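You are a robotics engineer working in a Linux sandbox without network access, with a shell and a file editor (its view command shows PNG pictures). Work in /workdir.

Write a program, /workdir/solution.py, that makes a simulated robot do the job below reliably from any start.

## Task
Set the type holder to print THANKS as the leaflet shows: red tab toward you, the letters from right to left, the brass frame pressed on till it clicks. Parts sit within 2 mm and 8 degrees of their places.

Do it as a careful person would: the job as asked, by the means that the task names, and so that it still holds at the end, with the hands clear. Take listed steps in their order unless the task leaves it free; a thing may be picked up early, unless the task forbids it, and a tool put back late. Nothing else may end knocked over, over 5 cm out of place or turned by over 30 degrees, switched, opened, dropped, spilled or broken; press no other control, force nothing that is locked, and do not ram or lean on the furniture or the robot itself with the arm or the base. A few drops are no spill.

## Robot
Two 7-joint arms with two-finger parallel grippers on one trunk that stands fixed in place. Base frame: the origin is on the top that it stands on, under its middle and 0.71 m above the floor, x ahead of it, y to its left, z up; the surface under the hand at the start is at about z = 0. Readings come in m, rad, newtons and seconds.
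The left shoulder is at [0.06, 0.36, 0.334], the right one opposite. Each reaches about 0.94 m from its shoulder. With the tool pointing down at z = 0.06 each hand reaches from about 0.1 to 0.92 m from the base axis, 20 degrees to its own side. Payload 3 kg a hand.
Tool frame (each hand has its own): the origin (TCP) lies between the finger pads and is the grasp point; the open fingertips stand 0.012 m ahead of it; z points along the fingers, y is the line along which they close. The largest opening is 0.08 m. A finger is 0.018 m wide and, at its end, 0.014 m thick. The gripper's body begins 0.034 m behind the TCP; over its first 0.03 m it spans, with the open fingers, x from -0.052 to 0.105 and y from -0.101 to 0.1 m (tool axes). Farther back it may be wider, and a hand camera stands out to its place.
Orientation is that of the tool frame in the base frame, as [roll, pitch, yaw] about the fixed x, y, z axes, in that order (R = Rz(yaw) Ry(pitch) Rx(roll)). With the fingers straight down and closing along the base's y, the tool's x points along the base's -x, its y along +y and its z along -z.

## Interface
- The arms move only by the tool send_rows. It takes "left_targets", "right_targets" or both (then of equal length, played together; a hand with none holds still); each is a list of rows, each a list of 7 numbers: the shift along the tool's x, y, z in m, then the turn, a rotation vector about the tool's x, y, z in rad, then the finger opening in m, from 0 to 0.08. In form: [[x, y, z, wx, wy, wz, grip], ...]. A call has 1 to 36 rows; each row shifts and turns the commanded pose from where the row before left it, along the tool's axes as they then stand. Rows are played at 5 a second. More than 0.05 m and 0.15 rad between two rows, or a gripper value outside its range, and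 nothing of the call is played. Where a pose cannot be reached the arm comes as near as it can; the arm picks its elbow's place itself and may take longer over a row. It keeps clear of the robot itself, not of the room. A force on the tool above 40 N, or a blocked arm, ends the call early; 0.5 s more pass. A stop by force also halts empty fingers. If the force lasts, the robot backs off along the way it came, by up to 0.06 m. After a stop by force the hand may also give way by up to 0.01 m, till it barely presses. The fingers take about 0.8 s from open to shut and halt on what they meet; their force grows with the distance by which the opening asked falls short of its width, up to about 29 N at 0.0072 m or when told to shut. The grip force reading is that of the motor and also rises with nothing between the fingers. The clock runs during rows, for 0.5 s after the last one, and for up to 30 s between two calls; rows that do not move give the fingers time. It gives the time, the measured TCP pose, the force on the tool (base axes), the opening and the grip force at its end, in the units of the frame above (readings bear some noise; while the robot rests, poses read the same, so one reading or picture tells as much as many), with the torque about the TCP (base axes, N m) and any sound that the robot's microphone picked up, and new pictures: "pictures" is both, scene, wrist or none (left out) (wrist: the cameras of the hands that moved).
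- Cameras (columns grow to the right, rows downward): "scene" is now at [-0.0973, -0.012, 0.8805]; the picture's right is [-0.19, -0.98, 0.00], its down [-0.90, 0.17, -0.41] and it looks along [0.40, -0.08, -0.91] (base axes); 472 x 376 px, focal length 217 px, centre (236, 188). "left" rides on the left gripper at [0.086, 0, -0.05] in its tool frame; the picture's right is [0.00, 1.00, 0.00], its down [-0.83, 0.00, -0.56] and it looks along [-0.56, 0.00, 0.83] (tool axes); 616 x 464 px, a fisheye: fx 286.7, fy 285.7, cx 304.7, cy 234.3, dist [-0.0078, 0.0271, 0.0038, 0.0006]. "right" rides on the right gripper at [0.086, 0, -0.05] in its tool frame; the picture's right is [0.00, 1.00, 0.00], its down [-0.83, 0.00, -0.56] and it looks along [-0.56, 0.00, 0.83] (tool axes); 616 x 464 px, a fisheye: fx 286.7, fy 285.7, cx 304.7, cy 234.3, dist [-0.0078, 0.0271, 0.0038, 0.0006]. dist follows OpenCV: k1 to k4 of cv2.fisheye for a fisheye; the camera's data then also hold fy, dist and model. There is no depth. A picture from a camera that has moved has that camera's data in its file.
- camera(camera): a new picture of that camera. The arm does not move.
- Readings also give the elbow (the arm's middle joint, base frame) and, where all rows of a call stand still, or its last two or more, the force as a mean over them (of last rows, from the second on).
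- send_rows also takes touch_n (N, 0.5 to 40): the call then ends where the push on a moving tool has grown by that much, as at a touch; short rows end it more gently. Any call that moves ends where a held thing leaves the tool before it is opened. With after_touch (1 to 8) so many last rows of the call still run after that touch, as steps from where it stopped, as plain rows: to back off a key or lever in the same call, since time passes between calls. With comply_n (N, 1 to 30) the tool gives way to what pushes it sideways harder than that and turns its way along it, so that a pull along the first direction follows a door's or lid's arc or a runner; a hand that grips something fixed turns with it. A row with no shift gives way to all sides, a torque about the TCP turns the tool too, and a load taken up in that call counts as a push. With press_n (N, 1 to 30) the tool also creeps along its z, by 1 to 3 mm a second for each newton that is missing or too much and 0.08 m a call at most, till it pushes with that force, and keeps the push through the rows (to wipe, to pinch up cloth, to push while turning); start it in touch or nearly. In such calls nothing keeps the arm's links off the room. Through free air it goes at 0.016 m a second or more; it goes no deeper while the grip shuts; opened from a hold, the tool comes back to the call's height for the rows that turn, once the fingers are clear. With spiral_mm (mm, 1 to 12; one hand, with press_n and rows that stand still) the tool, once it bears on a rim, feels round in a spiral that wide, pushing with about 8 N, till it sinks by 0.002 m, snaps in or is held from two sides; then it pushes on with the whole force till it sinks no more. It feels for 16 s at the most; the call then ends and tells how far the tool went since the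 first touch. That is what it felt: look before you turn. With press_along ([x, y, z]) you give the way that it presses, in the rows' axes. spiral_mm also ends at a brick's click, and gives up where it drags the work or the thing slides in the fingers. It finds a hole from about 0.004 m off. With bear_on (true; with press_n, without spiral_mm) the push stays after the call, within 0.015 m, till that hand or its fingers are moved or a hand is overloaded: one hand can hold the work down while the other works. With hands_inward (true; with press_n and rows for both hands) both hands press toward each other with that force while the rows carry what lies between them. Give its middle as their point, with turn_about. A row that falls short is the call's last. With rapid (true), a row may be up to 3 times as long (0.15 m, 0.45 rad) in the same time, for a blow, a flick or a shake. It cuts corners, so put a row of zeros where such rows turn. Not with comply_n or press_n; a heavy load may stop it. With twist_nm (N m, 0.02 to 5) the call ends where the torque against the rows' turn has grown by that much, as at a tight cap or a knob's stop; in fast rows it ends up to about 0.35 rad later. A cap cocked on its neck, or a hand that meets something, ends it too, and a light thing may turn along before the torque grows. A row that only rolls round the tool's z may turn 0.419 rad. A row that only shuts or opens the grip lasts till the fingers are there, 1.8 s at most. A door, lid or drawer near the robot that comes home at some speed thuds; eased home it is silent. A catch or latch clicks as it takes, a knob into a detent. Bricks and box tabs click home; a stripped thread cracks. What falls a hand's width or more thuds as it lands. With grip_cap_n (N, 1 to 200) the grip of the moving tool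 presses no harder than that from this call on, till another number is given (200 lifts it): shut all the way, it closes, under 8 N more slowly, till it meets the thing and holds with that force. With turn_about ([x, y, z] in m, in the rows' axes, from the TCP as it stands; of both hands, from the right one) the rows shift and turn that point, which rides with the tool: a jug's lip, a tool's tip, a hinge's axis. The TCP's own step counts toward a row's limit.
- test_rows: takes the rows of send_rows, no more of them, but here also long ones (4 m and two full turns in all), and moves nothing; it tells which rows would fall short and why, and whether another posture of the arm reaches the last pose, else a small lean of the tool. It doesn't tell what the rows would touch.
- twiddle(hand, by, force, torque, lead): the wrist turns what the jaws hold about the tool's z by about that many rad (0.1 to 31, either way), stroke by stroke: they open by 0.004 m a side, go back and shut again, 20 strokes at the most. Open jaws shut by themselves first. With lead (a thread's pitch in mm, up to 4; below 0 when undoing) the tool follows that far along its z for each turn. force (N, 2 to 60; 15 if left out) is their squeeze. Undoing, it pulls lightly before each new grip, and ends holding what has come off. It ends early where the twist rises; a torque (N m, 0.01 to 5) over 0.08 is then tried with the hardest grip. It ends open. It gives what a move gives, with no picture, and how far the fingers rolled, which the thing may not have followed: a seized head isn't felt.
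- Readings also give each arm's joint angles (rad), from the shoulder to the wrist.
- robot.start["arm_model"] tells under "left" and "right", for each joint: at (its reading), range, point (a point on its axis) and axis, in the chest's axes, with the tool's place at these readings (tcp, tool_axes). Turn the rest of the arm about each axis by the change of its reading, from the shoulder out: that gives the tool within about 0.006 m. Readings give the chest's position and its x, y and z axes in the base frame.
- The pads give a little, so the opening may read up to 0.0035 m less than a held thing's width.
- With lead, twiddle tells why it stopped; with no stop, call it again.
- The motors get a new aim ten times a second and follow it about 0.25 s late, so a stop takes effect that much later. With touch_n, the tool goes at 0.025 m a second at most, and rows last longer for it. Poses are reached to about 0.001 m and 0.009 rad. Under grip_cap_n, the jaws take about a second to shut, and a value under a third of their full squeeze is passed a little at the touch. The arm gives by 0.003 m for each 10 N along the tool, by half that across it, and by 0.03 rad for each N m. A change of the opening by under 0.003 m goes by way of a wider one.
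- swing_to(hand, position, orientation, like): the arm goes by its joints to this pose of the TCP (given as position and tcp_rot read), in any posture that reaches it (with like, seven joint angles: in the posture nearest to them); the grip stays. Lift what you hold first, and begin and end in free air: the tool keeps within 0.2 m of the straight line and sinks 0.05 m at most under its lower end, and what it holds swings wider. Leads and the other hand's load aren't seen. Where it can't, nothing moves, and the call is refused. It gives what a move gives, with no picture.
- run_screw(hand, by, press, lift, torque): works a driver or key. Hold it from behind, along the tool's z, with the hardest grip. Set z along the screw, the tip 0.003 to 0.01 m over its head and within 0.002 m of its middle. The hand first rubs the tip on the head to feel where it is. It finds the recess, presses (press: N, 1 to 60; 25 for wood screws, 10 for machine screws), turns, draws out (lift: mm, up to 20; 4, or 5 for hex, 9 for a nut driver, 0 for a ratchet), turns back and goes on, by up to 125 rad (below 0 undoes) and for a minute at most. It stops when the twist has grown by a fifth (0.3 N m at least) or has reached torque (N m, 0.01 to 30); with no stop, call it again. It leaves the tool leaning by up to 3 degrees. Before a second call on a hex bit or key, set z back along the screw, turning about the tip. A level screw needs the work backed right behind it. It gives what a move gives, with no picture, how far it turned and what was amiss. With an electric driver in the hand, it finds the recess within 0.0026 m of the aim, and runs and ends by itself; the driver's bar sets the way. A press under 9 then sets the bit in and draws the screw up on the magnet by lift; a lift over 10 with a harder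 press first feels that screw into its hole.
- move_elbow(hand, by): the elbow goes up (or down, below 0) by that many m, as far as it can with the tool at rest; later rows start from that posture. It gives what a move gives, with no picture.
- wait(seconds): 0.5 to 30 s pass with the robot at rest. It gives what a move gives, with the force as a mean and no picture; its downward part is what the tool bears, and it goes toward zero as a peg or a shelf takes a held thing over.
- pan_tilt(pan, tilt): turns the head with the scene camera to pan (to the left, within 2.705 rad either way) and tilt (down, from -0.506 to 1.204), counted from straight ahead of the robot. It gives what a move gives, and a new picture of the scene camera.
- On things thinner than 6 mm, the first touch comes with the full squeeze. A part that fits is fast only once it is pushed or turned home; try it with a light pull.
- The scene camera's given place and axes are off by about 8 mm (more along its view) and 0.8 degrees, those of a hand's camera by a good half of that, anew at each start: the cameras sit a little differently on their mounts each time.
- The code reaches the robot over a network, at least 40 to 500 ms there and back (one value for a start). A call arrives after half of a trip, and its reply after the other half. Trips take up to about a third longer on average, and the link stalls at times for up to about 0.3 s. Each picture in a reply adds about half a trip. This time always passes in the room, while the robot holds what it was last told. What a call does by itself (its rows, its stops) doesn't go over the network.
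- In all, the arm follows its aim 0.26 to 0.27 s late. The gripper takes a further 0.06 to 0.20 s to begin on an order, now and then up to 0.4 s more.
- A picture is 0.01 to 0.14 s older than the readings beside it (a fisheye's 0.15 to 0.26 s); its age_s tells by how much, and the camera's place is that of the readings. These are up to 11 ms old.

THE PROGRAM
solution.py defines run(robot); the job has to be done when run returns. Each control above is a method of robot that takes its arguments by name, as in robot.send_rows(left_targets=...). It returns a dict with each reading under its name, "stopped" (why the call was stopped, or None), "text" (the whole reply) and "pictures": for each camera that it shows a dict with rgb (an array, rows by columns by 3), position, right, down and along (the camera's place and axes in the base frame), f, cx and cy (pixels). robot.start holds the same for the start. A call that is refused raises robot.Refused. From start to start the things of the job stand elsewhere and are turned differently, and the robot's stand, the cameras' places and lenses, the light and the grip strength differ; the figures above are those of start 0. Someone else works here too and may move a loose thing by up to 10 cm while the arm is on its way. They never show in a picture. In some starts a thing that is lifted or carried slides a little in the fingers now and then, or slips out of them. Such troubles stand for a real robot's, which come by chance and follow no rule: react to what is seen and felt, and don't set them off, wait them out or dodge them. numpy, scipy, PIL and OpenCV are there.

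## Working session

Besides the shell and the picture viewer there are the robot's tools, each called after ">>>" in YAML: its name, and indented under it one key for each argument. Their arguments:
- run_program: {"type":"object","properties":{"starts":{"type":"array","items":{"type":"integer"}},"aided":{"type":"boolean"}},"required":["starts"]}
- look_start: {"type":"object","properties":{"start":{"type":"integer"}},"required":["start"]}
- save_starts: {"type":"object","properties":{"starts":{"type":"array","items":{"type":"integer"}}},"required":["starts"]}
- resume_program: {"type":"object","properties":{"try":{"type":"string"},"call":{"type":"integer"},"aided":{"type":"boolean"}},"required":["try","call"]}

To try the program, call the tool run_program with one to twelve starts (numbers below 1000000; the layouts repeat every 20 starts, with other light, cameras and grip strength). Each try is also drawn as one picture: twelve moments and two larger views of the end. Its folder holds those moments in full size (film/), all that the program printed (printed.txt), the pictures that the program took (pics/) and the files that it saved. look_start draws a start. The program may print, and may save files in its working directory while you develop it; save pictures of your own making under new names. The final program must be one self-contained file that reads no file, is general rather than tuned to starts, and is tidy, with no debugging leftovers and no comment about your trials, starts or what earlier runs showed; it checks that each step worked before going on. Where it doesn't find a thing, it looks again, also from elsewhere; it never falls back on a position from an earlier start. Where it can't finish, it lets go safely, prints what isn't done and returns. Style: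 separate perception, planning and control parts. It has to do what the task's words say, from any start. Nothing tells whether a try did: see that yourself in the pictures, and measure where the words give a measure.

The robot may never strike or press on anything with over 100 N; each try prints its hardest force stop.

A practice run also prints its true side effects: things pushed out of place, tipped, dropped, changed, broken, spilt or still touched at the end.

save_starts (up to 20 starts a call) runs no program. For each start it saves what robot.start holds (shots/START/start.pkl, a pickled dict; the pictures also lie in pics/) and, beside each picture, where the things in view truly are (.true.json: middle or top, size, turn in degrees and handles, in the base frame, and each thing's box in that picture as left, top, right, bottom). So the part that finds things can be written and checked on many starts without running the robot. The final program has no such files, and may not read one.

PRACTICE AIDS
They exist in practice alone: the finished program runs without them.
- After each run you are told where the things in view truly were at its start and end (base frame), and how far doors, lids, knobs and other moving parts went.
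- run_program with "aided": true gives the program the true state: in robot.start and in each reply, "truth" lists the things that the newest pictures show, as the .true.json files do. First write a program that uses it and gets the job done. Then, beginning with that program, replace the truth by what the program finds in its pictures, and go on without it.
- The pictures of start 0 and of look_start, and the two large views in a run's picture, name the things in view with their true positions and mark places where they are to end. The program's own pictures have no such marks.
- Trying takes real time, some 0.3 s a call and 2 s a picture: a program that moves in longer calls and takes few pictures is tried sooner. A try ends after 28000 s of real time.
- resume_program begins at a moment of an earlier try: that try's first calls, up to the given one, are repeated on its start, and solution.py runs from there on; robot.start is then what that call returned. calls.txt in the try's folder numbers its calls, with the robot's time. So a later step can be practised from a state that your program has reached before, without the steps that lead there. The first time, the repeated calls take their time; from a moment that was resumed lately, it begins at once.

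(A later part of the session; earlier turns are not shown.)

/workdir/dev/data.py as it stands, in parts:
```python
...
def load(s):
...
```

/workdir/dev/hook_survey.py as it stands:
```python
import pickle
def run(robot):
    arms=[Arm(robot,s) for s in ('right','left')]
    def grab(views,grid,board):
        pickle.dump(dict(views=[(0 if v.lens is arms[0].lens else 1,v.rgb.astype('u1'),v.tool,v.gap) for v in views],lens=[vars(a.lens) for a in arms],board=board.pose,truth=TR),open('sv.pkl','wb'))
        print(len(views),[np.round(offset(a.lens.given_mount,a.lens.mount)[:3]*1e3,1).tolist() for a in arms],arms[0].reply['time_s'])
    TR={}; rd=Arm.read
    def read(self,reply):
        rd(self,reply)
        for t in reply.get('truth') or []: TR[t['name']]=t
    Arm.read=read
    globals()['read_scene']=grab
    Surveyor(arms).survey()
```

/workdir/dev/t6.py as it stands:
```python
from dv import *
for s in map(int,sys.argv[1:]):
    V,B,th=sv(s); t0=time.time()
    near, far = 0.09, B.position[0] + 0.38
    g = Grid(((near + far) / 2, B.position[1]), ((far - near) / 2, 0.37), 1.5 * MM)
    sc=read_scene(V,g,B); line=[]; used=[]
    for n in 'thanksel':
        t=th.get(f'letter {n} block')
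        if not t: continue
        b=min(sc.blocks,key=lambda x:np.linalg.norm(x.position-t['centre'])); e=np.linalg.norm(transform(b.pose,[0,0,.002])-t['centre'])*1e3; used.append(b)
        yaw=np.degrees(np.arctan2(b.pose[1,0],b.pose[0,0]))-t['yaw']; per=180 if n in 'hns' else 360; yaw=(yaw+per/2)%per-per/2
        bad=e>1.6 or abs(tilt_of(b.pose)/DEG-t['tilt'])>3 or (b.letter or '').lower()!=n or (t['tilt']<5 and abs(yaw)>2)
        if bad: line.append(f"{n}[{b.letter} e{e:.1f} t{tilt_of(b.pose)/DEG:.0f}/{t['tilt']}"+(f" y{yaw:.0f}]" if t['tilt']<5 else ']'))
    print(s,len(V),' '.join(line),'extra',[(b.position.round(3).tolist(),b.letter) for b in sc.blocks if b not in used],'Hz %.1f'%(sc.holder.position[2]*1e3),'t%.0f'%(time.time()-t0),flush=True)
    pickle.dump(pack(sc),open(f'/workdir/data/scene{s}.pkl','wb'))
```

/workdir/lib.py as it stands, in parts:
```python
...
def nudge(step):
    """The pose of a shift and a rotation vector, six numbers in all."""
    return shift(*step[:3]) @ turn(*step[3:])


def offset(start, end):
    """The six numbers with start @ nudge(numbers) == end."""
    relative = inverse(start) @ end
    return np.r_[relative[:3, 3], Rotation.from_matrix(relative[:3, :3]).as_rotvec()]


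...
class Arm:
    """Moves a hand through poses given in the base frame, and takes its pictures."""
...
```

>>> run_program:
  starts: [0,1,2,4,5,6,7,8,9]
  aided: true

```text
start 0: the program crashed; ended at 12 s after 5 calls; force stops 0; side effects: none; picture: runs/014_start0/film.png
truly, at the start (base frame, m): type holder middle [0.23, -0.052, 0.023], turned -86.0 degrees; letter t block middle [0.467, 0.093, 0.014], turned 44.0 degrees; letter h block middle [0.222, -0.178, 0.026], turned -130.0 degrees; letter a block middle [0.457, -0.025, 0.014], turned -88.0 degrees; letter n block middle [0.468, -0.08, 0.014], turned -73.0 degrees; letter k block middle [0.298, 0.109, 0.01], turned 99.0 degrees; letter s block middle [0.46, -0.132, 0.014], turned 100.0 degrees; brass frame middle [0.159, -0.057, 0.02], turned -86.0 degrees; stamp leaflet middle [0.637, 0.089, 0.133], turned -90.0 degrees; flask lid middle [0.717, -0.188, 0.147], turned -90.0 degrees; phone stand middle [0.402, -0.273, 0.037], turned -114.0 degrees; olive gel pen cap middle [0.4, 0.114, 0.004], turned 81.0 degrees; vacuum flask middle [0.717, -0.188, 0.073], turned -90.0 degrees; letter l block middle [0.38, -0.072, 0.026], turned -86.0 degrees; letter e block middle [0.313, -0.017, 0.026], turned -86.0 degrees; frosted gel pen cap middle [0.319, 0.137, 0.004], turned -102.0 degrees
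truly, at the end (base frame, m): type holder middle [0.23, -0.052, 0.023], turned -86.0 degrees; letter t block middle [0.467, 0.093, 0.014], turned 44.0 degrees; letter h block middle [0.222, -0.178, 0.026], turned -130.0 degrees; letter a block middle [0.457, -0.025, 0.014], turned -88.0 degrees; letter n block middle [0.468, -0.08, 0.014], turned -73.0 degrees; letter k block middle [0.298, 0.109, 0.01], turned 99.0 degrees; letter s block middle [0.46, -0.132, 0.014], turned 100.0 degrees; brass frame middle [0.159, -0.057, 0.02], turned -86.0 degrees; pen holder middle [0.427, 0.526, 0.051], turned -83.0 degrees; letter l block middle [0.38, -0.072, 0.026], turned -86.0 degrees; letter e block middle [0.313, -0.017, 0.026], turned -86.0 degrees; aqua click pen middle [0.35, 0.456, 0.005], turned -104.0 degrees; stamp work board middle [0.27, -0.05, 0.006], turned -86.0 degrees; black brush pen middle [0.323, 0.434, 0.005], turned -98.0 degrees; black double marker middle [0.317, 0.422, 0.005], turned -99.0 degrees; thick black marker middle [0.282, 0.453, 0.008], turned -97.0 degrees
Traceback (most recent call last):
  File "solution.py", line 1324, in run
    Surveyor(arms).survey()
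    ~~~~~~~~~~~~~~~~~~~~~^^
  File "solution.py", line 1296, in survey
    self.board = self.board or self.find_board()
                               ~~~~~~~~~~~~~~~^^
  File "solution.py", line 1259, in find_board
    view = arm.look(tool_pose((ahead, aside * arm.reach.outward, 0.42), pitch=25 * DEG))
  File "solution.py", line 1210, in look
    self.move(*poses)
    ~~~~~~~~~^^^^^^^^
  File "solution.py", line 1196, in move
    raise Trouble(f"the {self.side} hand was stopped: {stopped}")
<run_path>.Trouble: the right hand was stopped: out of reach

start 1: the program ran to its end; ended at 80 s after 49 calls; force stops 0; side effects: none; picture: runs/014_start1/film.png
truly, at the start (base frame, m): type holder middle [0.234, -0.063, 0.023], turned -93.0 degrees; letter t block middle [0.299, 0.109, 0.012], turned -175.0 degrees; letter h block middle [0.457, 0.058, 0.014], turned 175.0 degrees; letter a block middle [0.459, -0.175, 0.014], turned 29.0 degrees; letter n block middle [0.461, 0.097, 0.01], turned 74.0 degrees; letter k block middle [0.186, 0.098, 0.012], turned -160.0 degrees; letter s block middle [0.319, -0.004, 0.026], turned -91.0 degrees; brass frame middle [0.162, -0.06, 0.02], turned -93.0 degrees; flask lid middle [0.717, -0.188, 0.147], turned -90.0 degrees; vacuum flask middle [0.717, -0.188, 0.073], turned -90.0 degrees; stamp leaflet middle [0.618, 0.13, 0.133], turned -97.0 degrees; remote control middle [0.679, -0.242, 0.007], turned -99.0 degrees; frosted glass bowl middle [0.693, -0.37, 0.021], turned -90.0 degrees; phone stand middle [0.402, -0.273, 0.037], turned -114.0 degrees; long grey twin marker cap middle [0.313, 0.277, 0.012], turned -88.0 degrees; olive gel pen cap middle [0.397, 0.094, 0.004], turned -99.0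 degrees
truly, at the end (base frame, m): type holder middle [0.234, -0.063, 0.023], turned -93.0 degrees; letter t block middle [0.299, 0.109, 0.012], turned -175.0 degrees; letter h block middle [0.457, 0.058, 0.014], turned 175.0 degrees; letter a block middle [0.459, -0.175, 0.014], turned 29.0 degrees; letter n block middle [0.461, 0.097, 0.01], turned 74.0 degrees; letter k block middle [0.186, 0.098, 0.012], turned -160.0 degrees; letter s block middle [0.319, -0.004, 0.026], turned -91.0 degrees; brass frame middle [0.162, -0.06, 0.02], turned -93.0 degrees; pen holder middle [0.427, 0.526, 0.051], turned -83.0 degrees; aqua click pen middle [0.35, 0.456, 0.005], turned -104.0 degrees; black brush pen middle [0.323, 0.434, 0.005], turned -98.0 degrees; black sign pen middle [0.307, 0.389, 0.005], turned -99.0 degrees; phone stand middle [0.402, -0.273, 0.037], turned -114.0 degrees; wiping cloth middle [0.475, -0.62, 0.001], its own corners [[0.376, -0.512, 0.001], [0.365, -0.705, 0.003], [0.561, -0.719, 0.004], [0.573, -0.525, 0.003]], 100% lying open
truly, parts that move: pen button slides from 0 (shut) to 5 (open) mm: -0 at the start, -0 to -0 on the way, -0 at the end
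16 [[2.6, 1.4, 2.7], [-0.4, -0.6, 6.1]] 47.0

start 2: the program ran to its end; ended at 104 s after 49 calls; force stops 0; side effects: none; picture: runs/014_start2/film.png
truly, at the start (base frame, m): type holder middle [0.245, 0.06, 0.023], turned -90.0 degrees; letter t block middle [0.457, -0.094, 0.014], turned 60.0 degrees; letter h block middle [0.474, 0.045, 0.014], turned 102.0 degrees; letter a block middle [0.469, 0.182, 0.014], turned 51.0 degrees; letter n block middle [0.311, -0.1, 0.012], turned -161.0 degrees; letter k block middle [0.216, -0.053, 0.026], turned 97.0 degrees; letter s block middle [0.325, 0.021, 0.026], turned 133.0 degrees; brass frame middle [0.173, 0.06, 0.02], turned -90.0 degrees; flask lid middle [0.717, -0.088, 0.147], turned -90.0 degrees; vacuum flask middle [0.717, -0.088, 0.073], turned -90.0 degrees; stamp leaflet middle [0.624, 0.191, 0.133], turned -94.0 degrees; remote control middle [0.679, -0.142, 0.007], turned -99.0 degrees; frosted glass bowl middle [0.693, -0.27, 0.021], turned -90.0 degrees; olive gel pen cap middle [0.4, 0.214, 0.004], turned 81.0 degrees; frosted gel pen cap middle [0.319, 0.237, 0.004], turned -102.0 degrees; plain twin-tip pen cap middle [0.322, 0.312, 0.004], turned -142.0 degrees
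truly, at the end (base frame, m): type holder middle [0.245, 0.06, 0.023], turned -90.0 degrees; letter t block middle [0.457, -0.094, 0.014], turned 60.0 degrees; letter h block middle [0.474, 0.045, 0.014], turned 102.0 degrees; letter a block middle [0.469, 0.182, 0.014], turned 51.0 degrees; letter n block middle [0.311, -0.1, 0.012], turned -161.0 degrees; letter k block middle [0.216, -0.053, 0.026], turned 97.0 degrees; letter s block middle [0.325, 0.021, 0.026], turned 133.0 degrees; brass frame middle [0.173, 0.06, 0.02], turned -90.0 degrees; pen holder middle [0.427, 0.626, 0.051], turned -83.0 degrees; aqua click pen middle [0.35, 0.556, 0.005], turned -104.0 degrees; wiping cloth middle [0.475, -0.52, 0.001], its own corners [[0.376, -0.412, 0.001], [0.365, -0.605, 0.003], [0.561, -0.619, 0.004], [0.573, -0.425, 0.003]], 100% lying open; black double marker middle [0.317, 0.522, 0.005], turned -99.0 degrees; black brush pen middle [0.323, 0.534, 0.005], turned -98.0 degrees; black sign pen middle [0.307, 0.489, 0.005], turned -99.0 degrees; long grey twin marker cap middle [0.313, 0.377, 0.012], turned -88.0 degrees; peach gel pen middle [0.296, 0.515, 0.005], turned -99.0 degrees
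16 [[-1.1, 5.0, -6.0], [5.4, 1.0, 5.4]] 63.0

start 4: the program crashed; ended at 19 s after 8 calls; force stops 0; side effects: none; picture: runs/014_start4/film.png
truly, at the start (base frame, m): type holder middle [0.248, -0.045, 0.023], turned -91.0 degrees; letter t block middle [0.471, -0.096, 0.014], turned 110.0 degrees; letter h block middle [0.476, 0.039, 0.014], turned -168.0 degrees; letter a block middle [0.459, 0.002, 0.01], turned -87.0 degrees; letter n block middle [0.356, -0.156, 0.026], turned -41.0 degrees; letter k block middle [0.231, 0.084, 0.026], turned -11.0 degrees; letter s block middle [0.347, 0.145, 0.018], turned 128.0 degrees; brass frame middle [0.158, -0.042, 0.02], turned -105.0 degrees; stamp leaflet middle [0.617, 0.126, 0.133], turned -95.0 degrees; flask lid middle [0.717, -0.188, 0.147], turned -90.0 degrees; vacuum flask middle [0.717, -0.188, 0.073], turned -90.0 degrees; phone stand middle [0.402, -0.273, 0.037], turned -114.0 degrees; letter l block middle [0.396, -0.077, 0.026], turned -91.0 degrees; remote control middle [0.679, -0.242, 0.007], turned -99.0 degrees; frosted glass bowl middle [0.693, -0.37, 0.021], turned -90.0 degrees; olive gel pen cap middle [0.4, 0.114, 0.004], turned 81.0 degrees
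truly, at the end (base frame, m): type holder middle [0.248, -0.045, 0.023], turned -91.0 degrees; letter t block middle [0.471, -0.096, 0.014], turned 110.0 degrees; letter h block middle [0.476, 0.039, 0.014], turned -168.0 degrees; letter a block middle [0.459, 0.002, 0.01], turned -87.0 degrees; letter n block middle [0.356, -0.156, 0.026], turned -41.0 degrees; letter k block middle [0.231, 0.084, 0.026], turned -11.0 degrees; letter s block middle [0.347, 0.145, 0.018], turned 128.0 degrees; brass frame middle [0.158, -0.042, 0.02], turned -105.0 degrees; phone stand middle [0.402, -0.273, 0.037], turned -114.0 degrees; pen holder middle [0.427, 0.526, 0.051], turned -83.0 degrees; scribble pad middle [0.225, -0.335, 0.005], turned -94.0 degrees; letter l block middle [0.396, -0.077, 0.026], turned -91.0 degrees; aqua click pen middle [0.35, 0.456, 0.005], turned -104.0 degrees; letter e block middle [0.334, -0.016, 0.026], turned -91.0 degrees; stamp work board middle [0.288, -0.046, 0.006], turned -91.0 degrees; black brush pen middle [0.323, 0.434, 0.005], turned -98.0 degrees
Traceback (most recent call last):
  File "solution.py", line 1324, in run
    Surveyor(arms).survey()
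    ~~~~~~~~~~~~~~~~~~~~~^^
  File "solution.py", line 1299, in survey
    own = self.overview(arm, jitter)
  File "solution.py", line 1273, in overview
    arm.move(placed(tool, [*tool[:2, 3], TRAVEL_HEIGHT]))
    ~~~~~~~~^^^^^^^^^^^^^^^^^^^^^^^^^^^^^^^^^^^^^^^^^^^^^
  File "solution.py", line 1196, in move
    raise Trouble(f"the {self.side} hand was stopped: {stopped}")
<run_path>.Trouble: the right hand was stopped: out of reach

start 5: the program ran to its end; ended at 101 s after 49 calls; force stops 0; side effects: none; picture: runs/014_start5/film.png
truly, at the start (base frame, m): type holder middle [0.306, 0.18, 0.023], turned -97.0 degrees; letter t block middle [0.287, 0.048, 0.026], turned -34.0 degrees; letter h block middle [0.426, -0.014, 0.026], turned -61.0 degrees; letter a block middle [0.505, 0.019, 0.01], turned 89.0 degrees; letter n block middle [0.501, 0.145, 0.014], turned 64.0 degrees; letter k block middle [0.515, -0.028, 0.012], turned -106.0 degrees; letter s block middle [0.398, 0.264, 0.014], turned 14.0 degrees; brass frame middle [0.223, 0.11, 0.02], turned -90.0 degrees; flask lid middle [0.767, -0.038, 0.147], turned -90.0 degrees; long grey twin marker cap middle [0.363, 0.427, 0.012], turned -88.0 degrees; sketching pencil guard middle [0.373, 0.409, 0.004], turned -90.0 degrees; charcoal pencil guard middle [0.369, 0.443, 0.004], turned -88.0 degrees; long red twin marker cap middle [0.362, 0.434, 0.005], turned -88.0 degrees; blue gel pen cap middle [0.35, 0.416, 0.009], turned -89.0 degrees; long fine liner cap middle [0.361, 0.401, 0.005], turned -90.0 degrees; long black twin marker cap middle [0.362, 0.381, 0.004], turned -90.0 degrees
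truly, at the end (base frame, m): type holder middle [0.306, 0.18, 0.023], turned -97.0 degrees; letter t block middle [0.287, 0.048, 0.026], turned -34.0 degrees; letter h block middle [0.426, -0.014, 0.026], turned -61.0 degrees; letter a block middle [0.505, 0.019, 0.01], turned 89.0 degrees; letter n block middle [0.501, 0.145, 0.014], turned 64.0 degrees; letter k block middle [0.515, -0.028, 0.012], turned -106.0 degrees; letter s block middle [0.398, 0.264, 0.014], turned 14.0 degrees; brass frame middle [0.223, 0.11, 0.02], turned -90.0 degrees; long grey twin marker cap middle [0.363, 0.427, 0.012], turned -88.0 degrees; blue gel pen cap middle [0.35, 0.416, 0.009], turned -89.0 degrees; white gel pen cap middle [0.34, 0.456, 0.004], turned -90.0 degrees; grey twin marker middle [0.324, 0.426, 0.011], turned -88.0 degrees; black sign pen middle [0.357, 0.539, 0.005], turned -99.0 degrees; red gel pen cap middle [0.348, 0.422, 0.004], turned -88.0 degrees; long fine liner cap middle [0.361, 0.401, 0.005], turned -90.0 degrees; black gel pen cap middle [0.355, 0.392, 0.005], turned -90.0 degrees
16 [[-3.5, -2.3, 3.7], [-1.7, 2.7, -2.8]] 59.8

start 6: the program ran to its end; ended at 86 s after 49 calls; force stops 0; side effects: none; picture: runs/014_start6/film.png
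truly, at the start (base frame, m): type holder middle [0.245, 0.01, 0.023], turned -90.0 degrees; letter t block middle [0.472, 0.069, 0.014], turned 112.0 degrees; letter h block middle [0.184, -0.109, 0.026], turned -68.0 degrees; letter a block middle [0.325, 0.154, 0.014], turned -98.0 degrees; letter n block middle [0.357, 0.079, 0.026], turned -179.0 degrees; letter k block middle [0.311, -0.019, 0.026], turned 32.0 degrees; letter s block middle [0.324, -0.149, 0.012], turned 165.0 degrees; brass frame middle [0.173, 0.01, 0.02], turned -90.0 degrees; stamp leaflet middle [0.609, 0.136, 0.133], turned -88.0 degrees; phone stand middle [0.402, -0.223, 0.037], turned -114.0 degrees; flask lid middle [0.717, -0.138, 0.147], turned -90.0 degrees; frosted glass bowl middle [0.693, -0.32, 0.021], turned -90.0 degrees; olive gel pen cap middle [0.4, 0.164, 0.004], turned 81.0 degrees; remote control middle [0.679, -0.192, 0.007], turned -99.0 degrees; vacuum flask middle [0.717, -0.138, 0.073], turned -90.0 degrees; letter l block middle [0.393, -0.02, 0.026], turned -90.0 degrees
truly, at the end (base frame, m): type holder middle [0.245, 0.01, 0.023], turned -90.0 degrees; letter t block middle [0.472, 0.069, 0.014], turned 112.0 degrees; letter h block middle [0.184, -0.109, 0.026], turned -68.0 degrees; letter a block middle [0.325, 0.154, 0.014], turned -98.0 degrees; letter n block middle [0.357, 0.079, 0.026], turned -179.0 degrees; letter k block middle [0.311, -0.019, 0.026], turned 32.0 degrees; letter s block middle [0.324, -0.149, 0.012], turned 165.0 degrees; brass frame middle [0.173, 0.01, 0.02], turned -90.0 degrees; pen holder middle [0.427, 0.575, 0.051], turned -84.0 degrees; aqua click pen middle [0.35, 0.506, 0.005], turned -104.0 degrees; black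 brush pen middle [0.323, 0.484, 0.005], turned -98.0 degrees; black double marker middle [0.317, 0.472, 0.005], turned -99.0 degrees; black sign pen middle [0.307, 0.439, 0.005], turned -99.0 degrees; peach gel pen middle [0.296, 0.465, 0.005], turned -99.0 degrees; thick black marker middle [0.282, 0.503, 0.008], turned -97.0 degrees; grey twin-tip pen middle [0.287, 0.456, 0.004], turned -100.0 degrees
truly, parts that move: pen button slides from 0 (shut) to 5 (open) mm: -0 at the start, -0 to -0 on the way, -0 at the end
16 [[5.3, 5.3, -3.7], [2.1, 0.7, -7.6]] 52.1

start 7: the program ran to its end; ended at 90 s after 49 calls; force stops 0; side effects: none; picture: runs/014_start7/film.png
truly, at the start (base frame, m): type holder middle [0.245, 0.06, 0.023], turned -90.0 degrees; letter t block middle [0.294, 0.186, 0.026], turned 71.0 degrees; letter h block middle [0.444, -0.088, 0.014], turned 158.0 degrees; letter a block middle [0.222, -0.1, 0.012], turned 163.0 degrees; letter n block middle [0.407, 0.09, 0.026], turned 21.0 degrees; letter k block middle [0.455, 0.047, 0.01], turned -86.0 degrees; letter s block middle [0.472, -0.013, 0.014], turned -9.0 degrees; brass frame middle [0.173, 0.06, 0.02], turned -90.0 degrees; flask lid middle [0.717, -0.088, 0.147], turned -90.0 degrees; stamp leaflet middle [0.637, 0.229, 0.133], turned -88.0 degrees; vacuum flask middle [0.717, -0.088, 0.073], turned -90.0 degrees; phone stand middle [0.402, -0.173, 0.037], turned -114.0 degrees; frosted glass bowl middle [0.693, -0.27, 0.021], turned -90.0 degrees; remote control middle [0.679, -0.142, 0.007], turned -99.0 degrees; olive gel pen cap middle [0.4, 0.214, 0.004], turned 81.0 degrees; letter l block middle [0.393, 0.03, 0.026], turned -90.0 degrees
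truly, at the end (base frame, m): type holder middle [0.245, 0.06, 0.023], turned -90.0 degrees; letter t block middle [0.294, 0.186, 0.026], turned 71.0 degrees; letter h block middle [0.444, -0.088, 0.014], turned 158.0 degrees; letter a block middle [0.222, -0.1, 0.012], turned 163.0 degrees; letter n block middle [0.407, 0.09, 0.026], turned 21.0 degrees; letter k block middle [0.455, 0.047, 0.01], turned -86.0 degrees; letter s block middle [0.472, -0.013, 0.014], turned -9.0 degrees; brass frame middle [0.173, 0.06, 0.02], turned -90.0 degrees; pen holder middle [0.427, 0.626, 0.051], turned -83.0 degrees; wiping cloth middle [0.475, -0.52, 0.001], its own corners [[0.376, -0.412, 0.001], [0.365, -0.605, 0.003], [0.561, -0.619, 0.004], [0.573, -0.425, 0.003]], 100% lying open; aqua click pen middle [0.35, 0.556, 0.005], turned -104.0 degrees; black double marker middle [0.317, 0.522, 0.005], turned -99.0 degrees; black brush pen middle [0.323, 0.534, 0.005], turned -98.0 degrees; black sign pen middle [0.307, 0.489, 0.005], turned -99.0 degrees; long grey twin marker cap middle [0.313, 0.377, 0.012], turned -88.0 degrees; peach gel pen middle [0.296, 0.515, 0.005], turned -99.0 degrees
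16 [[-4.6, -2.6, 1.3], [-0.7, 3.0, -2.7]] 53.5

start 8: the program ran to its end; ended at 80 s after 49 calls; force stops 0; side effects: none; picture: runs/014_start8/film.png
truly, at the start (base frame, m): type holder middle [0.291, 0.006, 0.023], turned -91.0 degrees; letter t block middle [0.362, 0.155, 0.01], turned -168.0 degrees; letter h block middle [0.522, 0.091, 0.014], turned 96.0 degrees; letter a block middle [0.509, 0.022, 0.014], turned 56.0 degrees; letter n block middle [0.329, -0.112, 0.026], turned 73.0 degrees; letter k block middle [0.516, -0.048, 0.014], turned 129.0 degrees; letter s block middle [0.465, 0.083, 0.026], turned 18.0 degrees; brass frame middle [0.219, 0.007, 0.02], turned -91.0 degrees; stamp leaflet middle [0.665, 0.181, 0.133], turned -93.0 degrees; phone stand middle [0.452, -0.223, 0.037], turned -114.0 degrees; flask lid middle [0.767, -0.138, 0.147], turned -90.0 degrees; olive gel pen cap middle [0.45, 0.164, 0.004], turned 81.0 degrees; letter l block middle [0.438, -0.027, 0.026], turned -91.0 degrees; frosted gel pen cap middle [0.369, 0.187, 0.004], turned -101.0 degrees; vacuum flask middle [0.767, -0.138, 0.073], turned -90.0 degrees; plain twin-tip pen cap middle [0.372, 0.262, 0.004], turned -142.0 degrees
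truly, at the end (base frame, m): type holder middle [0.291, 0.006, 0.023], turned -91.0 degrees; letter t block middle [0.362, 0.155, 0.01], turned -168.0 degrees; letter h block middle [0.522, 0.091, 0.014], turned 96.0 degrees; letter a block middle [0.509, 0.022, 0.014], turned 56.0 degrees; letter n block middle [0.329, -0.112, 0.026], turned 73.0 degrees; letter k block middle [0.516, -0.048, 0.014], turned 129.0 degrees; letter s block middle [0.465, 0.083, 0.026], turned 18.0 degrees; brass frame middle [0.219, 0.007, 0.02], turned -91.0 degrees; pen holder middle [0.477, 0.575, 0.051], turned -84.0 degrees; aqua click pen middle [0.4, 0.506, 0.005], turned -104.0 degrees; black brush pen middle [0.373, 0.484, 0.005], turned -98.0 degrees; black double marker middle [0.367, 0.472, 0.005], turned -99.0 degrees; thick black marker middle [0.332, 0.503, 0.008], turned -97.0 degrees; peach gel pen middle [0.346, 0.465, 0.005], turned -99.0 degrees; black sign pen middle [0.357, 0.439, 0.005], turned -99.0 degrees; grey twin-tip pen middle [0.337, 0.456, 0.004], turned -100.0 degrees
truly, parts that move: pen button slides from 0 (shut) to 5 (open) mm: -0 at the start, -0 to -0 on the way, -0 at the end
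16 [[1.0, 4.9, -5.2], [3.9, 0.1, 2.1]] 47.9

start 9: the program ran to its end; ended at 86 s after 49 calls; force stops 0; side effects: none; picture: runs/014_start9/film.png
truly, at the start (base frame, m): type holder middle [0.307, -0.003, 0.023], turned -87.0 degrees; letter t block middle [0.503, 0.035, 0.014], turned -178.0 degrees; letter h block middle [0.325, -0.123, 0.026], turned 146.0 degrees; letter a block middle [0.296, 0.161, 0.012], turned -15.0 degrees; letter n block middle [0.474, 0.109, 0.026], turned -96.0 degrees; letter k block middle [0.395, 0.178, 0.016], turned 126.0 degrees; letter s block middle [0.431, -0.081, 0.026], turned 67.0 degrees; brass frame middle [0.22, 0.092, 0.02], turned 99.0 degrees; stamp leaflet middle [0.653, 0.221, 0.133], turned -96.0 degrees; olive gel pen cap middle [0.45, 0.164, 0.004], turned 81.0 degrees; phone stand middle [0.452, -0.223, 0.037], turned -114.0 degrees; plain twin-tip pen cap middle [0.372, 0.262, 0.004], turned -142.0 degrees; sketching pencil guard middle [0.373, 0.309, 0.004], turned -90.0 degrees; long grey twin marker cap middle [0.363, 0.327, 0.012], turned -88.0 degrees; long black twin marker cap middle [0.362, 0.281, 0.004], turned -90.0 degrees; long fine liner cap middle [0.361, 0.3, 0.005], turned -90.0 degrees
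truly, at the end (base frame, m): type holder middle [0.307, -0.003, 0.023], turned -87.0 degrees; letter t block middle [0.503, 0.035, 0.014], turned -178.0 degrees; letter h block middle [0.325, -0.123, 0.026], turned 146.0 degrees; letter a block middle [0.296, 0.161, 0.012], turned -15.0 degrees; letter n block middle [0.474, 0.109, 0.026], turned -96.0 degrees; letter k block middle [0.395, 0.178, 0.016], turned 126.0 degrees; letter s block middle [0.431, -0.081, 0.026], turned 67.0 degrees; brass frame middle [0.22, 0.092, 0.02], turned 99.0 degrees; pen holder middle [0.477, 0.575, 0.051], turned -84.0 degrees; aqua click pen middle [0.4, 0.506, 0.005], turned -104.0 degrees; black brush pen middle [0.373, 0.484, 0.005], turned -98.0 degrees; black double marker middle [0.367, 0.472, 0.005], turned -99.0 degrees; thick black marker middle [0.332, 0.503, 0.008], turned -97.0 degrees; peach gel pen middle [0.346, 0.465, 0.005], turned -99.0 degrees; black sign pen middle [0.357, 0.439, 0.005], turned -99.0 degrees; grey twin-tip pen middle [0.337, 0.456, 0.004], turned -100.0 degrees
16 [[3.0, -4.3, 1.4], [1.6, 2.7, -11.7]] 51.9
```

```bash
cd /workdir && ls runs/014_start0; cut -c1-700 runs/014_start0/calls.txt; echo; cut -c1-700 runs/014_start4/calls.txt; python - <<'E'
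import pickle
for s in (0,4):
    d=pickle.load(open(f'shots/{s}/start.pkl','rb'))
    print(d['right_position'],d['right_joint angles'])
print(d['arm_model'])
E
```

```text
calls.txt
film
film.png
pics
printed.txt
solution.py
1 2.2 s send_rows
2 3.2 s send_rows
3 7.3 s send_rows
4 8.3 s send_rows
5 12.0 s send_rows

1 3.0 s send_rows
2 4.1 s send_rows
3 7.8 s send_rows
4 8.8 s send_rows
5 11.8 s send_rows
6 12.8 s send_rows
7 16.5 s send_rows
8 18.5 s send_rows
[0.4429, -0.3045, 0.3321] [0.066, -0.496, 0.073, 2.567, 0.04, 1.07, 0.112]
[0.5226, -0.2005, 0.2805] [0.248, -0.112, 0.084, 2.34, 0.012, 0.913, 0.323]
{'left': {'at': [0.20804, 0.2632, 0.09477, 1.90398, -0.02985, 0.97564, 0.31625], 'range': [[-2.86234, 2.86234], [-1.72788, 1.72788], [-2.86234, 2.86234], [0.10472, 3.03687], [-2.86234, 2.86234], [-0.57596, 3.12414], [-3.64774, 2.07694]], 'point': [[0.06, 0.36, 0.0], [0.06, 0.36, 0.0], [0.1405, 0.343, 0.3051], [0.2164, 0.319, 0.2838], [0.5634, 0.208, 0.1368], [0.5634, 0.208, 0.1368], [0.647, 0.1807, 0.0298]], 'axis': [[0.0, 0.0, -1.0], [0.2065, 0.9784, 0.0], [-0.2546, 0.0537, -0.9655], [0.295, 0.9552, -0.0246], [-0.7871, 0.2576, 0.5605], [0.3111, 0.9504, 0.0], [-0.0001, 0.0, 1.0]], 'slides': [False, False, False, False, False, False, False], 'tcp': [0.647, 0.1807, -0.0702], 'tool_axes': [[-1.0, 0.0, -0.0001], [0.0, 1.0, 0.0], [0.0001, 0.0, -1.0]]}, 'right': {'at': [0.24731, -0.111, 0.08343, 2.33979, 0.01169, 0.91246, 0.32306], 'range': [[-2.86234, 2.86234], [-1.72788, 1.72788], [-2.86234, 2.86234], [0.10472, 3.03687], [-2.86234, 2.86234], [-0.57596, 3.12414], [-3.64774, 2.07694]], 'point': [[0.06, -0.36, 0.0], [0.06, -0.36, 0.0], [0.026, -0.3686, 0.3141], [0.1036, -0.3419, 0.3232], [0.4392, -0.2285, 0.1535], [0.4392, -0.2285, 0.1535], [0.5226, -0.2006, 0.0465]], 'axis':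 [[0.0, 0.0, 1.0], [-0.2448, 0.9696, 0.0], [-0.1074, -0.0271, 0.9938], [-0.3242, 0.9459, -0.0092], [0.7501, 0.2511, -0.6118], [-0.3175, 0.9483, 0.0], [0.0, 0.0, -1.0]], 'slides': [False, False, False, False, False, False, False], 'tcp': [0.5226, -0.2006, -0.0535], 'tool_axes': [[-1.0, 0.0001, 0.0], [0.0001, 1.0, 0.0], [0.0, 0.0, -1.0]]}}
```

```bash
cd /workdir && cat > dev/hook_dbg.py <<'E'
_send=Arm.send
def send(self,rows,**o):
    aim=self.aim
    for r in rows: aim=aim@nudge(r[:6])
    out=_send(self,rows,**o)
    if out: print('STOP',self.side,out,'miss',np.round(offset(aim,self.tool)*1e3,1),len(rows),self.reply['text'][:900],self.reply[self.side+'_joint angles'])
    return out
Arm.send=send
E
cat lib.py dev/hook_dbg.py dev/hook_survey.py > solution.py
```

```text
(no output)
```

>>> run_program:
  starts: [0,4]

```text
start 0: the program crashed; ended at 12 s after 5 calls; force stops 0; side effects: none; picture: runs/015_start0/film.png
truly, at the start (base frame, m): type holder middle [0.23, -0.052, 0.023], turned -86.0 degrees; letter t block middle [0.467, 0.093, 0.014], turned 44.0 degrees; letter h block middle [0.222, -0.178, 0.026], turned -130.0 degrees; letter a block middle [0.457, -0.025, 0.014], turned -88.0 degrees; letter n block middle [0.468, -0.08, 0.014], turned -73.0 degrees; letter k block middle [0.298, 0.109, 0.01], turned 99.0 degrees; letter s block middle [0.46, -0.132, 0.014], turned 100.0 degrees; brass frame middle [0.159, -0.057, 0.02], turned -86.0 degrees; stamp leaflet middle [0.637, 0.089, 0.133], turned -90.0 degrees; flask lid middle [0.717, -0.188, 0.147], turned -90.0 degrees; phone stand middle [0.402, -0.273, 0.037], turned -114.0 degrees; olive gel pen cap middle [0.4, 0.114, 0.004], turned 81.0 degrees; vacuum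 flask middle [0.717, -0.188, 0.073], turned -90.0 degrees; letter l block middle [0.38, -0.072, 0.026], turned -86.0 degrees; letter e block middle [0.313, -0.017, 0.026], turned -86.0 degrees; frosted gel pen cap middle [0.319, 0.137, 0.004], turned -102.0 degrees
truly, at the end (base frame, m): type holder middle [0.23, -0.052, 0.023], turned -86.0 degrees; letter t block middle [0.467, 0.093, 0.014], turned 44.0 degrees; letter h block middle [0.222, -0.178, 0.026], turned -130.0 degrees; letter a block middle [0.457, -0.025, 0.014], turned -88.0 degrees; letter n block middle [0.468, -0.08, 0.014], turned -73.0 degrees; letter k block middle [0.298, 0.109, 0.01], turned 99.0 degrees; letter s block middle [0.46, -0.132, 0.014], turned 100.0 degrees; brass frame middle [0.159, -0.057, 0.02], turned -86.0 degrees; pen holder middle [0.427, 0.526, 0.051], turned -83.0 degrees; letter l block middle [0.38, -0.072, 0.026], turned -86.0 degrees; letter e block middle [0.313, -0.017, 0.026], turned -86.0 degrees; aqua click pen middle [0.35, 0.456, 0.005], turned -104.0 degrees; stamp work board middle [0.27, -0.05, 0.006], turned -86.0 degrees; black brush pen middle [0.323, 0.434, 0.005], turned -98.0 degrees; black double marker middle [0.317, 0.422, 0.005], turned -99.0 degrees; thick black marker middle [0.282, 0.453, 0.008], turned -97.0 degrees
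STOP right out of reach miss [ 2.7 -2.8  4.2  1.4 -2.3  0.4] 11 time_s: 12.0
left_position: [0.4019, 0.4779, 0.4188]
left_tcp_rot: [3.141, 0.0, 3.141]
left_contact_force: [0.1, -0.4, -0.2]
left_torque: [0.0, 0.03, 0.02]
left_finger_gap: 0.0799
left_finger_force: 0.1
left_joint angles: [0.108, -0.675, -0.347, 2.436, -0.22, 1.354, -0.12]
left_elbow: [-0.0716, 0.4038, 0.6284]
right_position: [0.3558, -0.0528, 0.4173]
right_tcp_rot: [-3.14, -0.434, -3.142]
right_contact_force: [0.6, -0.3, 0.1]
right_torque: [0.0, 0.0, -0.01]
right_finger_gap: 0.0801
right_finger_force: 0.1
right_joint angles: [0.22, -0.223, 0.412, 2.047, 0.332, 1.667, 0.576]
right_elbow: [0.0551, -0.3271, 0.6602]
right joints allow a turn about the tool's z of: [1.571, -4.189]
chest position: [0.0001, 0.0, 0.3341]
chest axes: [[1.0, 0.0, 0.0], [0.0, 1.0, 0.0], [0.0, 0.0, 1.0]]
head pan, tilt: [-0.188, 1.15] [0.22, -0.223, 0.412, 2.047, 0.332, 1.667, 0.576]
Traceback (most recent call last):
  File "solution.py", line 1332, in run
    Surveyor(arms).survey()
    ~~~~~~~~~~~~~~~~~~~~~^^
  File "solution.py", line 1296, in survey
    self.board = self.board or self.find_board()
                               ~~~~~~~~~~~~~~~^^
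  File "solution.py", line 1259, in find_board
    view = arm.look(tool_pose((ahead, aside * arm.reach.outward, 0.42), pitch=25 * DEG))
  File "solution.py", line 1210, in look
    self.move(*poses)
    ~~~~~~~~~^^^^^^^^
  File "solution.py", line 1196, in move
    raise Trouble(f"the {self.side} hand was stopped: {stopped}")
<run_path>.Trouble: the right hand was stopped: out of reach

start 4: the program ran to its end; ended at 85 s after 49 calls; force stops 0; side effects: none; picture: runs/015_start4/film.png
truly, at the start (base frame, m): type holder middle [0.248, -0.045, 0.023], turned -91.0 degrees; letter t block middle [0.471, -0.096, 0.014], turned 110.0 degrees; letter h block middle [0.476, 0.039, 0.014], turned -168.0 degrees; letter a block middle [0.459, 0.002, 0.01], turned -87.0 degrees; letter n block middle [0.356, -0.156, 0.026], turned -41.0 degrees; letter k block middle [0.231, 0.084, 0.026], turned -11.0 degrees; letter s block middle [0.347, 0.145, 0.018], turned 128.0 degrees; brass frame middle [0.158, -0.042, 0.02], turned -105.0 degrees; stamp leaflet middle [0.617, 0.126, 0.133], turned -95.0 degrees; flask lid middle [0.717, -0.188, 0.147], turned -90.0 degrees; vacuum flask middle [0.717, -0.188, 0.073], turned -90.0 degrees; phone stand middle [0.402, -0.273, 0.037], turned -114.0 degrees; letter l block middle [0.396, -0.077, 0.026], turned -91.0 degrees; remote control middle [0.679, -0.242, 0.007], turned -99.0 degrees; frosted glass bowl middle [0.693, -0.37, 0.021], turned -90.0 degrees; olive gel pen cap middle [0.4, 0.114, 0.004], turned 81.0 degrees
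truly, at the end (base frame, m): type holder middle [0.248, -0.045, 0.023], turned -91.0 degrees; letter t block middle [0.471, -0.096, 0.014], turned 110.0 degrees; letter h block middle [0.476, 0.039, 0.014], turned -168.0 degrees; letter a block middle [0.459, 0.002, 0.01], turned -87.0 degrees; letter n block middle [0.356, -0.156, 0.026], turned -41.0 degrees; letter k block middle [0.231, 0.084, 0.026], turned -11.0 degrees; letter s block middle [0.347, 0.145, 0.018], turned 128.0 degrees; brass frame middle [0.158, -0.042, 0.02], turned -105.0 degrees; pen holder middle [0.427, 0.526, 0.051], turned -83.0 degrees; aqua click pen middle [0.35, 0.456, 0.005], turned -104.0 degrees; black brush pen middle [0.323, 0.434, 0.005], turned -98.0 degrees; black double marker middle [0.317, 0.422, 0.005], turned -99.0 degrees; thick black marker middle [0.282, 0.453, 0.008], turned -97.0 degrees; peach gel pen middle [0.296, 0.415, 0.005], turned -99.0 degrees; black sign pen middle [0.307, 0.389, 0.005], turned -99.0 degrees; grey twin-tip pen middle [0.287, 0.406, 0.004], turned -100.0 degrees
16 [[3.0, 3.4, 2.8], [1.3, 1.4, -9.9]] 52.6
```

```bash
cd /workdir && grep -rh -i -o ".\{60\}out of reach.\{120\}" runs/*/printed.txt | head -3; grep -rh -i -o ".\{40\}heard.\{80\}" runs/*/printed.txt | head; cd dev; export OMP_NUM_THREADS=1 OPENBLAS_NUM_THREADS=1; python -m cProfile -s cumtime t6.py 1 2>&1 | head -45 | cut -c1-150
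```

```text
first touch: [0.0, -0.0004, -0.0008]', 'heard: snap', 'stopped in row 5 (right hand): it sank and bears again, or is held fro
1 16 t[None e0.3 t102/103] n[None e0.6 t90/90] k[None e0.8 t102/103] extra [] Hz 33.9 t29
         12210778 function calls (12194617 primitive calls) in 29.885 seconds

   Ordered by: cumulative time

   ncalls  tottime  percall  cumtime  percall filename:lineno(function)
    402/1    0.005    0.000   29.891   29.891 {built-in method builtins.exec}
        1    0.001    0.001   29.891   29.891 t6.py:1(<module>)
        1    0.003    0.003   28.612   28.612 lib.py:1044(read_scene)
       11    0.007    0.001   20.564    1.869 lib.py:876(find_block)
       77    0.185    0.002   14.487    0.188 lib.py:696(sweep)
    23004    1.162    0.000   12.516    0.001 lib.py:680(scores)
    92726    0.394    0.000    7.511    0.000 lib.py:292(hides)
       53    0.001    0.000    6.737    0.127 lib.py:860(refine_block)
      110    0.010    0.000    5.861    0.053 lib.py:594(fit)
    68472    2.021    0.000    5.362    0.000 lib.py:675(gather)
    92742    2.636    0.000    5.300    0.000 lib.py:106(hidden_by)
        1    0.084    0.084    5.175    5.175 lib.py:785(edge_points)
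       56    0.809    0.014    4.666    0.083 lib.py:771(shared_edges)
     2604    0.100    0.000    4.085    0.002 lib.py:542(__init__)
    14604    0.114    0.000    3.631    0.000 lib.py:319(sample)
   370759    3.134    0.000    3.134    0.000 {method 'reduce' of 'numpy.ufunc' objects}
     3624    0.052    0.000    2.619    0.001 lib.py:418(sees)
        2    0.000    0.000    2.531    1.265 lib.py:745(find_large)
    14604    2.505    0.000    2.505    0.000 {remap}
      342    0.079    0.000    2.336    0.007 lib.py:575(solve)
     2604    0.020    0.000    2.147    0.001 lib.py:508(visible_edges)
    32263    0.294    0.000    2.016    0.000 {built-in method builtins.sum}
     7722    0.010    0.000    1.991    0.000 lib.py:578(<genexpr>)
     6696    0.186    0.000    1.981    0.000 lib.py:560(equations)
   111417    0.762    0.000    1.692    0.000 _linalg.py:557(inv)
    68472    1.185    0.000    1.684    0.000 numeric.py:1002(tensordot)
     2604    0.244    0.000    1.377    0.001 lib.py:521(edge_offsets)
       57    0.003    0.000    1.307    0.023 __init__.py:1(<module>)
    33660    0.750    0.000    1.224    0.000 lib.py:365(project)
   112729    0.061    0.000    1.220    0.000 {method 'min' of 'numpy.ndarray' objects}
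    92915    0.055    0.000    1.187    0.000 {method 'max' of 'numpy.ndarray' objects}
   288448    1.132    0.000    1.169    0.000 lib.py:55(transform)
   112729    0.037    0.000    1.158    0.000 _methods.py:45(_amin)
    92915    0.034    0.000    1.132    0.000 _methods.py:41(_amax)
      492    0.041    0.000    1.108    0.002 lib.py:659(__init__)
      112    0.033    0.000    1.082    0.010 lib.py:828(read_letter)
    14604    0.143    0.000    0.939    0.000 _arraypad_impl.py:544(pad)
    10416    0.091    0.000    0.878    0.000 lib.py:526(<genexpr>)
   169998    0.128    0.000    0.857    0.000 fromnumeric.py:51(_wrapfunc)
```

```bash
cd /workdir/dev && export OMP_NUM_THREADS=1 OPENBLAS_NUM_THREADS=1; (python t6.py 2 4 5 6 > /tmp/o1 2>&1 & python t6.py 7 8 9 3 13 > /tmp/o2 2>&1; wait; cat /tmp/o1 /tmp/o2)
```

```text
2 16 n[None e0.7 t103/103] extra [] Hz 33.0 t27
4 16  extra [([0.458, 0.002, 0.01], None), ([0.347, 0.144, 0.016], 'S'), ([0.476, 0.039, 0.013], 'H'), ([0.471, -0.096, 0.013], 'T'), ([0.334, -0.016, 0.025], 'E'), ([0.396, -0.077, 0.025], 'L'), ([0.356, -0.156, 0.025], 'N'), ([0.231, 0.084, 0.025], 'K')] Hz 34.4 t29
5 16 a[None e1.4 t89/90] k[None e1.0 t102/103] extra [] Hz 34.3 t22
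6 16 s[None e0.8 t102/103] extra [] Hz 34.6 t24
7 16 a[None e0.8 t102/103] k[None e1.5 t90/90] s[S e1.5 t6/0 y1] extra [] Hz 33.4 t24
8 16 a[A e1.6 t1/0 y0] k[K e1.7 t1/0 y-0] s[S e1.7 t0/0 y-0] extra [] Hz 34.9 t34
9 16 a[None e1.3 t101/103] k[K e2.0 t44/44] extra [] Hz 34.0 t19
3 16 h[None e0.4 t91/90] a[A e1.0 t6/0 y-0] extra [] Hz 34.1 t32
13 16 h[None e0.8 t102/103] n[None e0.6 t103/103] extra [] Hz 33.3 t20
```

```bash
cd /workdir && cat runs/008_start6/printed.txt | cut -c1-330 | grep -v "^{" | sed -n 1,40p; grep -n "press_n\|spiral" -r dev/e*.py dev/base.py | cut -c1-260
```

```text
t=2.0 go left [0.45 0.35 0.35] err [-0.4  1.7 -0.3] rot [-0.09  0.   -0.02] F [0.2, 0.4, 0.3] gap 0.0798 ff 0.0 stop None
t=4.7 go right [0.3  0.   0.15] err [-1.3 -0.1  0.8] rot [-0.31  0.02  0.01] F [-0.8, 0.2, 0.1] gap 0.0797 ff 0.0 stop None
t=6.7 go right [0.173 0.01  0.08 ] err [-0.5  0.4  2.1] rot [ 0.11 -0.03 -0.01] F [-0.5, 0.4, 0.1] gap 0.0658 ff 0.1 stop None
   >> ["stopped in row 5 (right hand): the force on the tool changed by as much as was asked; the commanded pose now lies on the row's line, as far along as the tool got"]
t=10.0 go right [0.173 0.01  0.029] err [ 0.5 -0.3  2.1] rot [ 0.11 -0.03 -0.07] F [-0.7, 0.8, 0.6] gap 0.0657 ff 0.1 stop stopped in row 5 (right hand): the force on the tool changed by as much as was asked; the commanded pose now lies on the row's line, as far along as the tool got
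t=11.5 go right [0.173 0.01  0.029] err [ 1.1 -0.2  1.9] rot [ 0.11 -0.17 -0.12] F [1.6, -2.0, 7.2] gap 0.0538 ff 22.0 stop None
   >> ['stopped in row 4 (right hand): the held thing left the tool; the commanded pose is now the measured one']
t=13.5 go right [0.173 0.01  0.09 ] err [ 2.1 -0.3 -0.7] rot [ 0.17 -0.   -0.11] F [0.0, -0.5, 0.2] gap 0.0002 ff 17.3 stop stopped in row 4 (right hand): the held thing left the tool; the commanded pose is now the measured one
weight [-0.1, 0.1, -0.5]
t=18.4 go right [ 0.33 -0.05  0.26] err [-0.7 -0.7 -1.8] rot [0.29 0.21 0.1 ] F [-0.6, 0.2, -0.3] gap 0.0002 ff 17.1 stop None
t=20.6 go right [ 0.36 -0.05  0.26] err [ 1.1  0.1 -0.1] rot [-0.1  -0.06  0.09] F [-0.2, -0.6, -1.6] gap 0.0002 ff 17.4 stop None
t=24.1 go left [0.36 0.2  0.2 ] err [-1.7  2.4  0.3] rot [ 0.01 -0.16  0.03] F [0.4, -0.4, 0.2] gap 0.0798 ff 0.3 stop None
t=27.7 go left [0.45 0.35 0.35] err [ 1.3  0.5 -1.2] rot [0.09 0.06 0.02] F [0.1, 0.8, 0.2] gap 0.0798 ff 0.0 stop None
t=29.8 go right [0.3 0.  0.2] err [ 0.6 -1.5  2.7] rot [-0.11  0.09 -0.13] F [0.3, -0.1, 0.3] gap 0.0002 ff 17.4 stop None
t=31.6 go right [0.25  0.01  0.074] err [ 2.1 -1.7 -0.7] rot [ 0.    0.09 -0.01] F [-1.3, -0.1, 0.6] gap 0.0002 ff 17.2 stop None
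   >> ["stopped in row 10 (right hand): the force on the tool changed by as much as was asked; the commanded pose now lies on the row's line, as far along as the tool got"]
t=34.5 go right [0.25  0.01  0.034] err [ 0.4 -0.6 12. ] rot [ 0.    0.09 -0.01] F [-0.2, -0.2, 0.6] gap 0.0002 ff 17.8 stop stopped in row 10 (right hand): the force on the tool changed by as much as was asked; the commanded pose now lies on the row's line, as far along as the tool got
   >> ['the right tool went since the first touch: [0.0, -0.0088, 0.0]']
t=43.5 go right [0.2504 0.0094 0.046 ] err [ 0.1 -8.7  0.1] rot [ 0.4  -0.41 -0.8 ] F [8.4, 0.2, 9.8] gap 0.0002 ff 17.1 stop None
   at [ 0.5 -9.3 12.1]
t=45.1 go right [0.2505 0.0007 0.0449] err [-0.1  0.   1.2] rot [0. 0. 0.] F [6.3, 1.0, 12.8] gap 0.0002 ff 17.5 stop None
   at [ 0.4 -9.3 12.1] [{'name': 'brass frame', 'centre': [0.173, 0.008, 0.02], 'size': [0.166, 0.054, 0.015], 'yaw': -90.0, 'tilt': 0, 'foot_top_z': [0.012, 0.027]}]
t=46.5 go right [0.2505 0.0007 0.0437] err [-0.1  0.   2.4] rot [0. 0. 0.] F [6.4, 0.9, 15.5] gap 0.0002 ff 17.6 stop None
   at [ 0.4 -9.3 12.1] [{'name': 'brass frame', 'centre': [0.172, 0.008, 0.02], 'size': [0.166, 0.054, 0.015], 'yaw': -90.0, 'tilt': 0, 'foot_top_z': [0.012, 0.027]}]
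t=47.8 go right [0.2505 0.0007 0.0425] err [-0.2  0.   3.6] rot [0. 0. 0.] F [5.9, -0.5, 18.1] gap 0.0002 ff 17.5 stop None
   at [ 0.3 -9.3 12.1] [{'name': 'brass frame', 'centre': [0.172, 0.008, 0.02], 'size': [0.166, 0.054, 0.015], 'yaw': -90.0, 'tilt': 0, 'foot_top_z': [0.012, 0.027]}]
t=49.1 go right [0.2505 0.0007 0.0413] err [-0.2  0.   4.7] rot [0. 0. 0.] F [5.7, -3.1, 22.1] gap 0.0002 ff 17.4 stop None
   at [ 0.3 -9.3 12. ] [{'name': 'brass frame', 'centre': [0.172, 0.009, 0.02], 'size': [0.166, 0.054, 0.015], 'yaw': -90.0, 'tilt': 0, 'foot_top_z': [0.012, 0.027]}]
t=50.5 go right [0.2505 0.0007 0.0401] err [-0.3  0.   5.9] rot [ 0.11 -0.    0.  ] F [4.9, -3.4, 27.8] gap 0.0002 ff 17.3 stop None
   at [ 0.2 -9.3 12. ] [{'name': 'brass frame', 'centre': [0.172, 0.009, 0.02], 'size': [0.166, 0.054, 0.015], 'yaw': -90.0, 'tilt': 0, 'foot_top_z': [0.012, 0.027]}]
   >> ['stops so far: 1, the hardest at 40 N', 'stopped in row 1 (right hand): the force on the tool passed its limit at 40 N (the readings are from after the stop); the commanded pose is now the measured one']
t=52.1 go right [0.2502 0.0007 0.046 ] err [-3.4 -1.1  0. ] rot [-0.51  0.42  0.29] F [1.0, -1.1, 4.8] gap 0.0251 ff 1.1 stop stopped in row 1 (right hand): the force on the tool passed its limit at 40 N (the readings are from after the stop); the commanded pose is now the measured one
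   >> ['stops so far: 1, the hardest at 40 N']
t=53.6 go right [0.2502 0.0007 0.106 ] err [ 4.4  0.6 -0.7] rot [ 0.29 -0.13 -0.06] F [-0.4, -0.7, -0.6] gap 0.0699 ff 0.0 stop None
   >> ['stops so far: 1, the hardest at 40 N']
t=57.0 go right [0.29  0.01  0.069] err [ 3.2 -0.8  0.6] rot [ 0.09 -0.   -0.32] F [0.6, -0.4, 0.3] gap 0.0699 ff 0.0 stop None
dev/e3.py:21:        d.go(h,P+[0,0,0.032],press_n=10,spiral_mm=4,hold=4)
dev/e3.py:34:    d.go(h,d.pose(h)[0],press_n=25,spiral_mm=4,hold=4)
dev/e4.py:31:    d.go(h,d.pose(h)[0],press_n=12,spiral_mm=3,hold=4)
dev/base.py:37:        s.cmd[h]=None if (s.last['stopped'] or 'press_n' in kw or 'comply_n' in kw) else (p,R)
```

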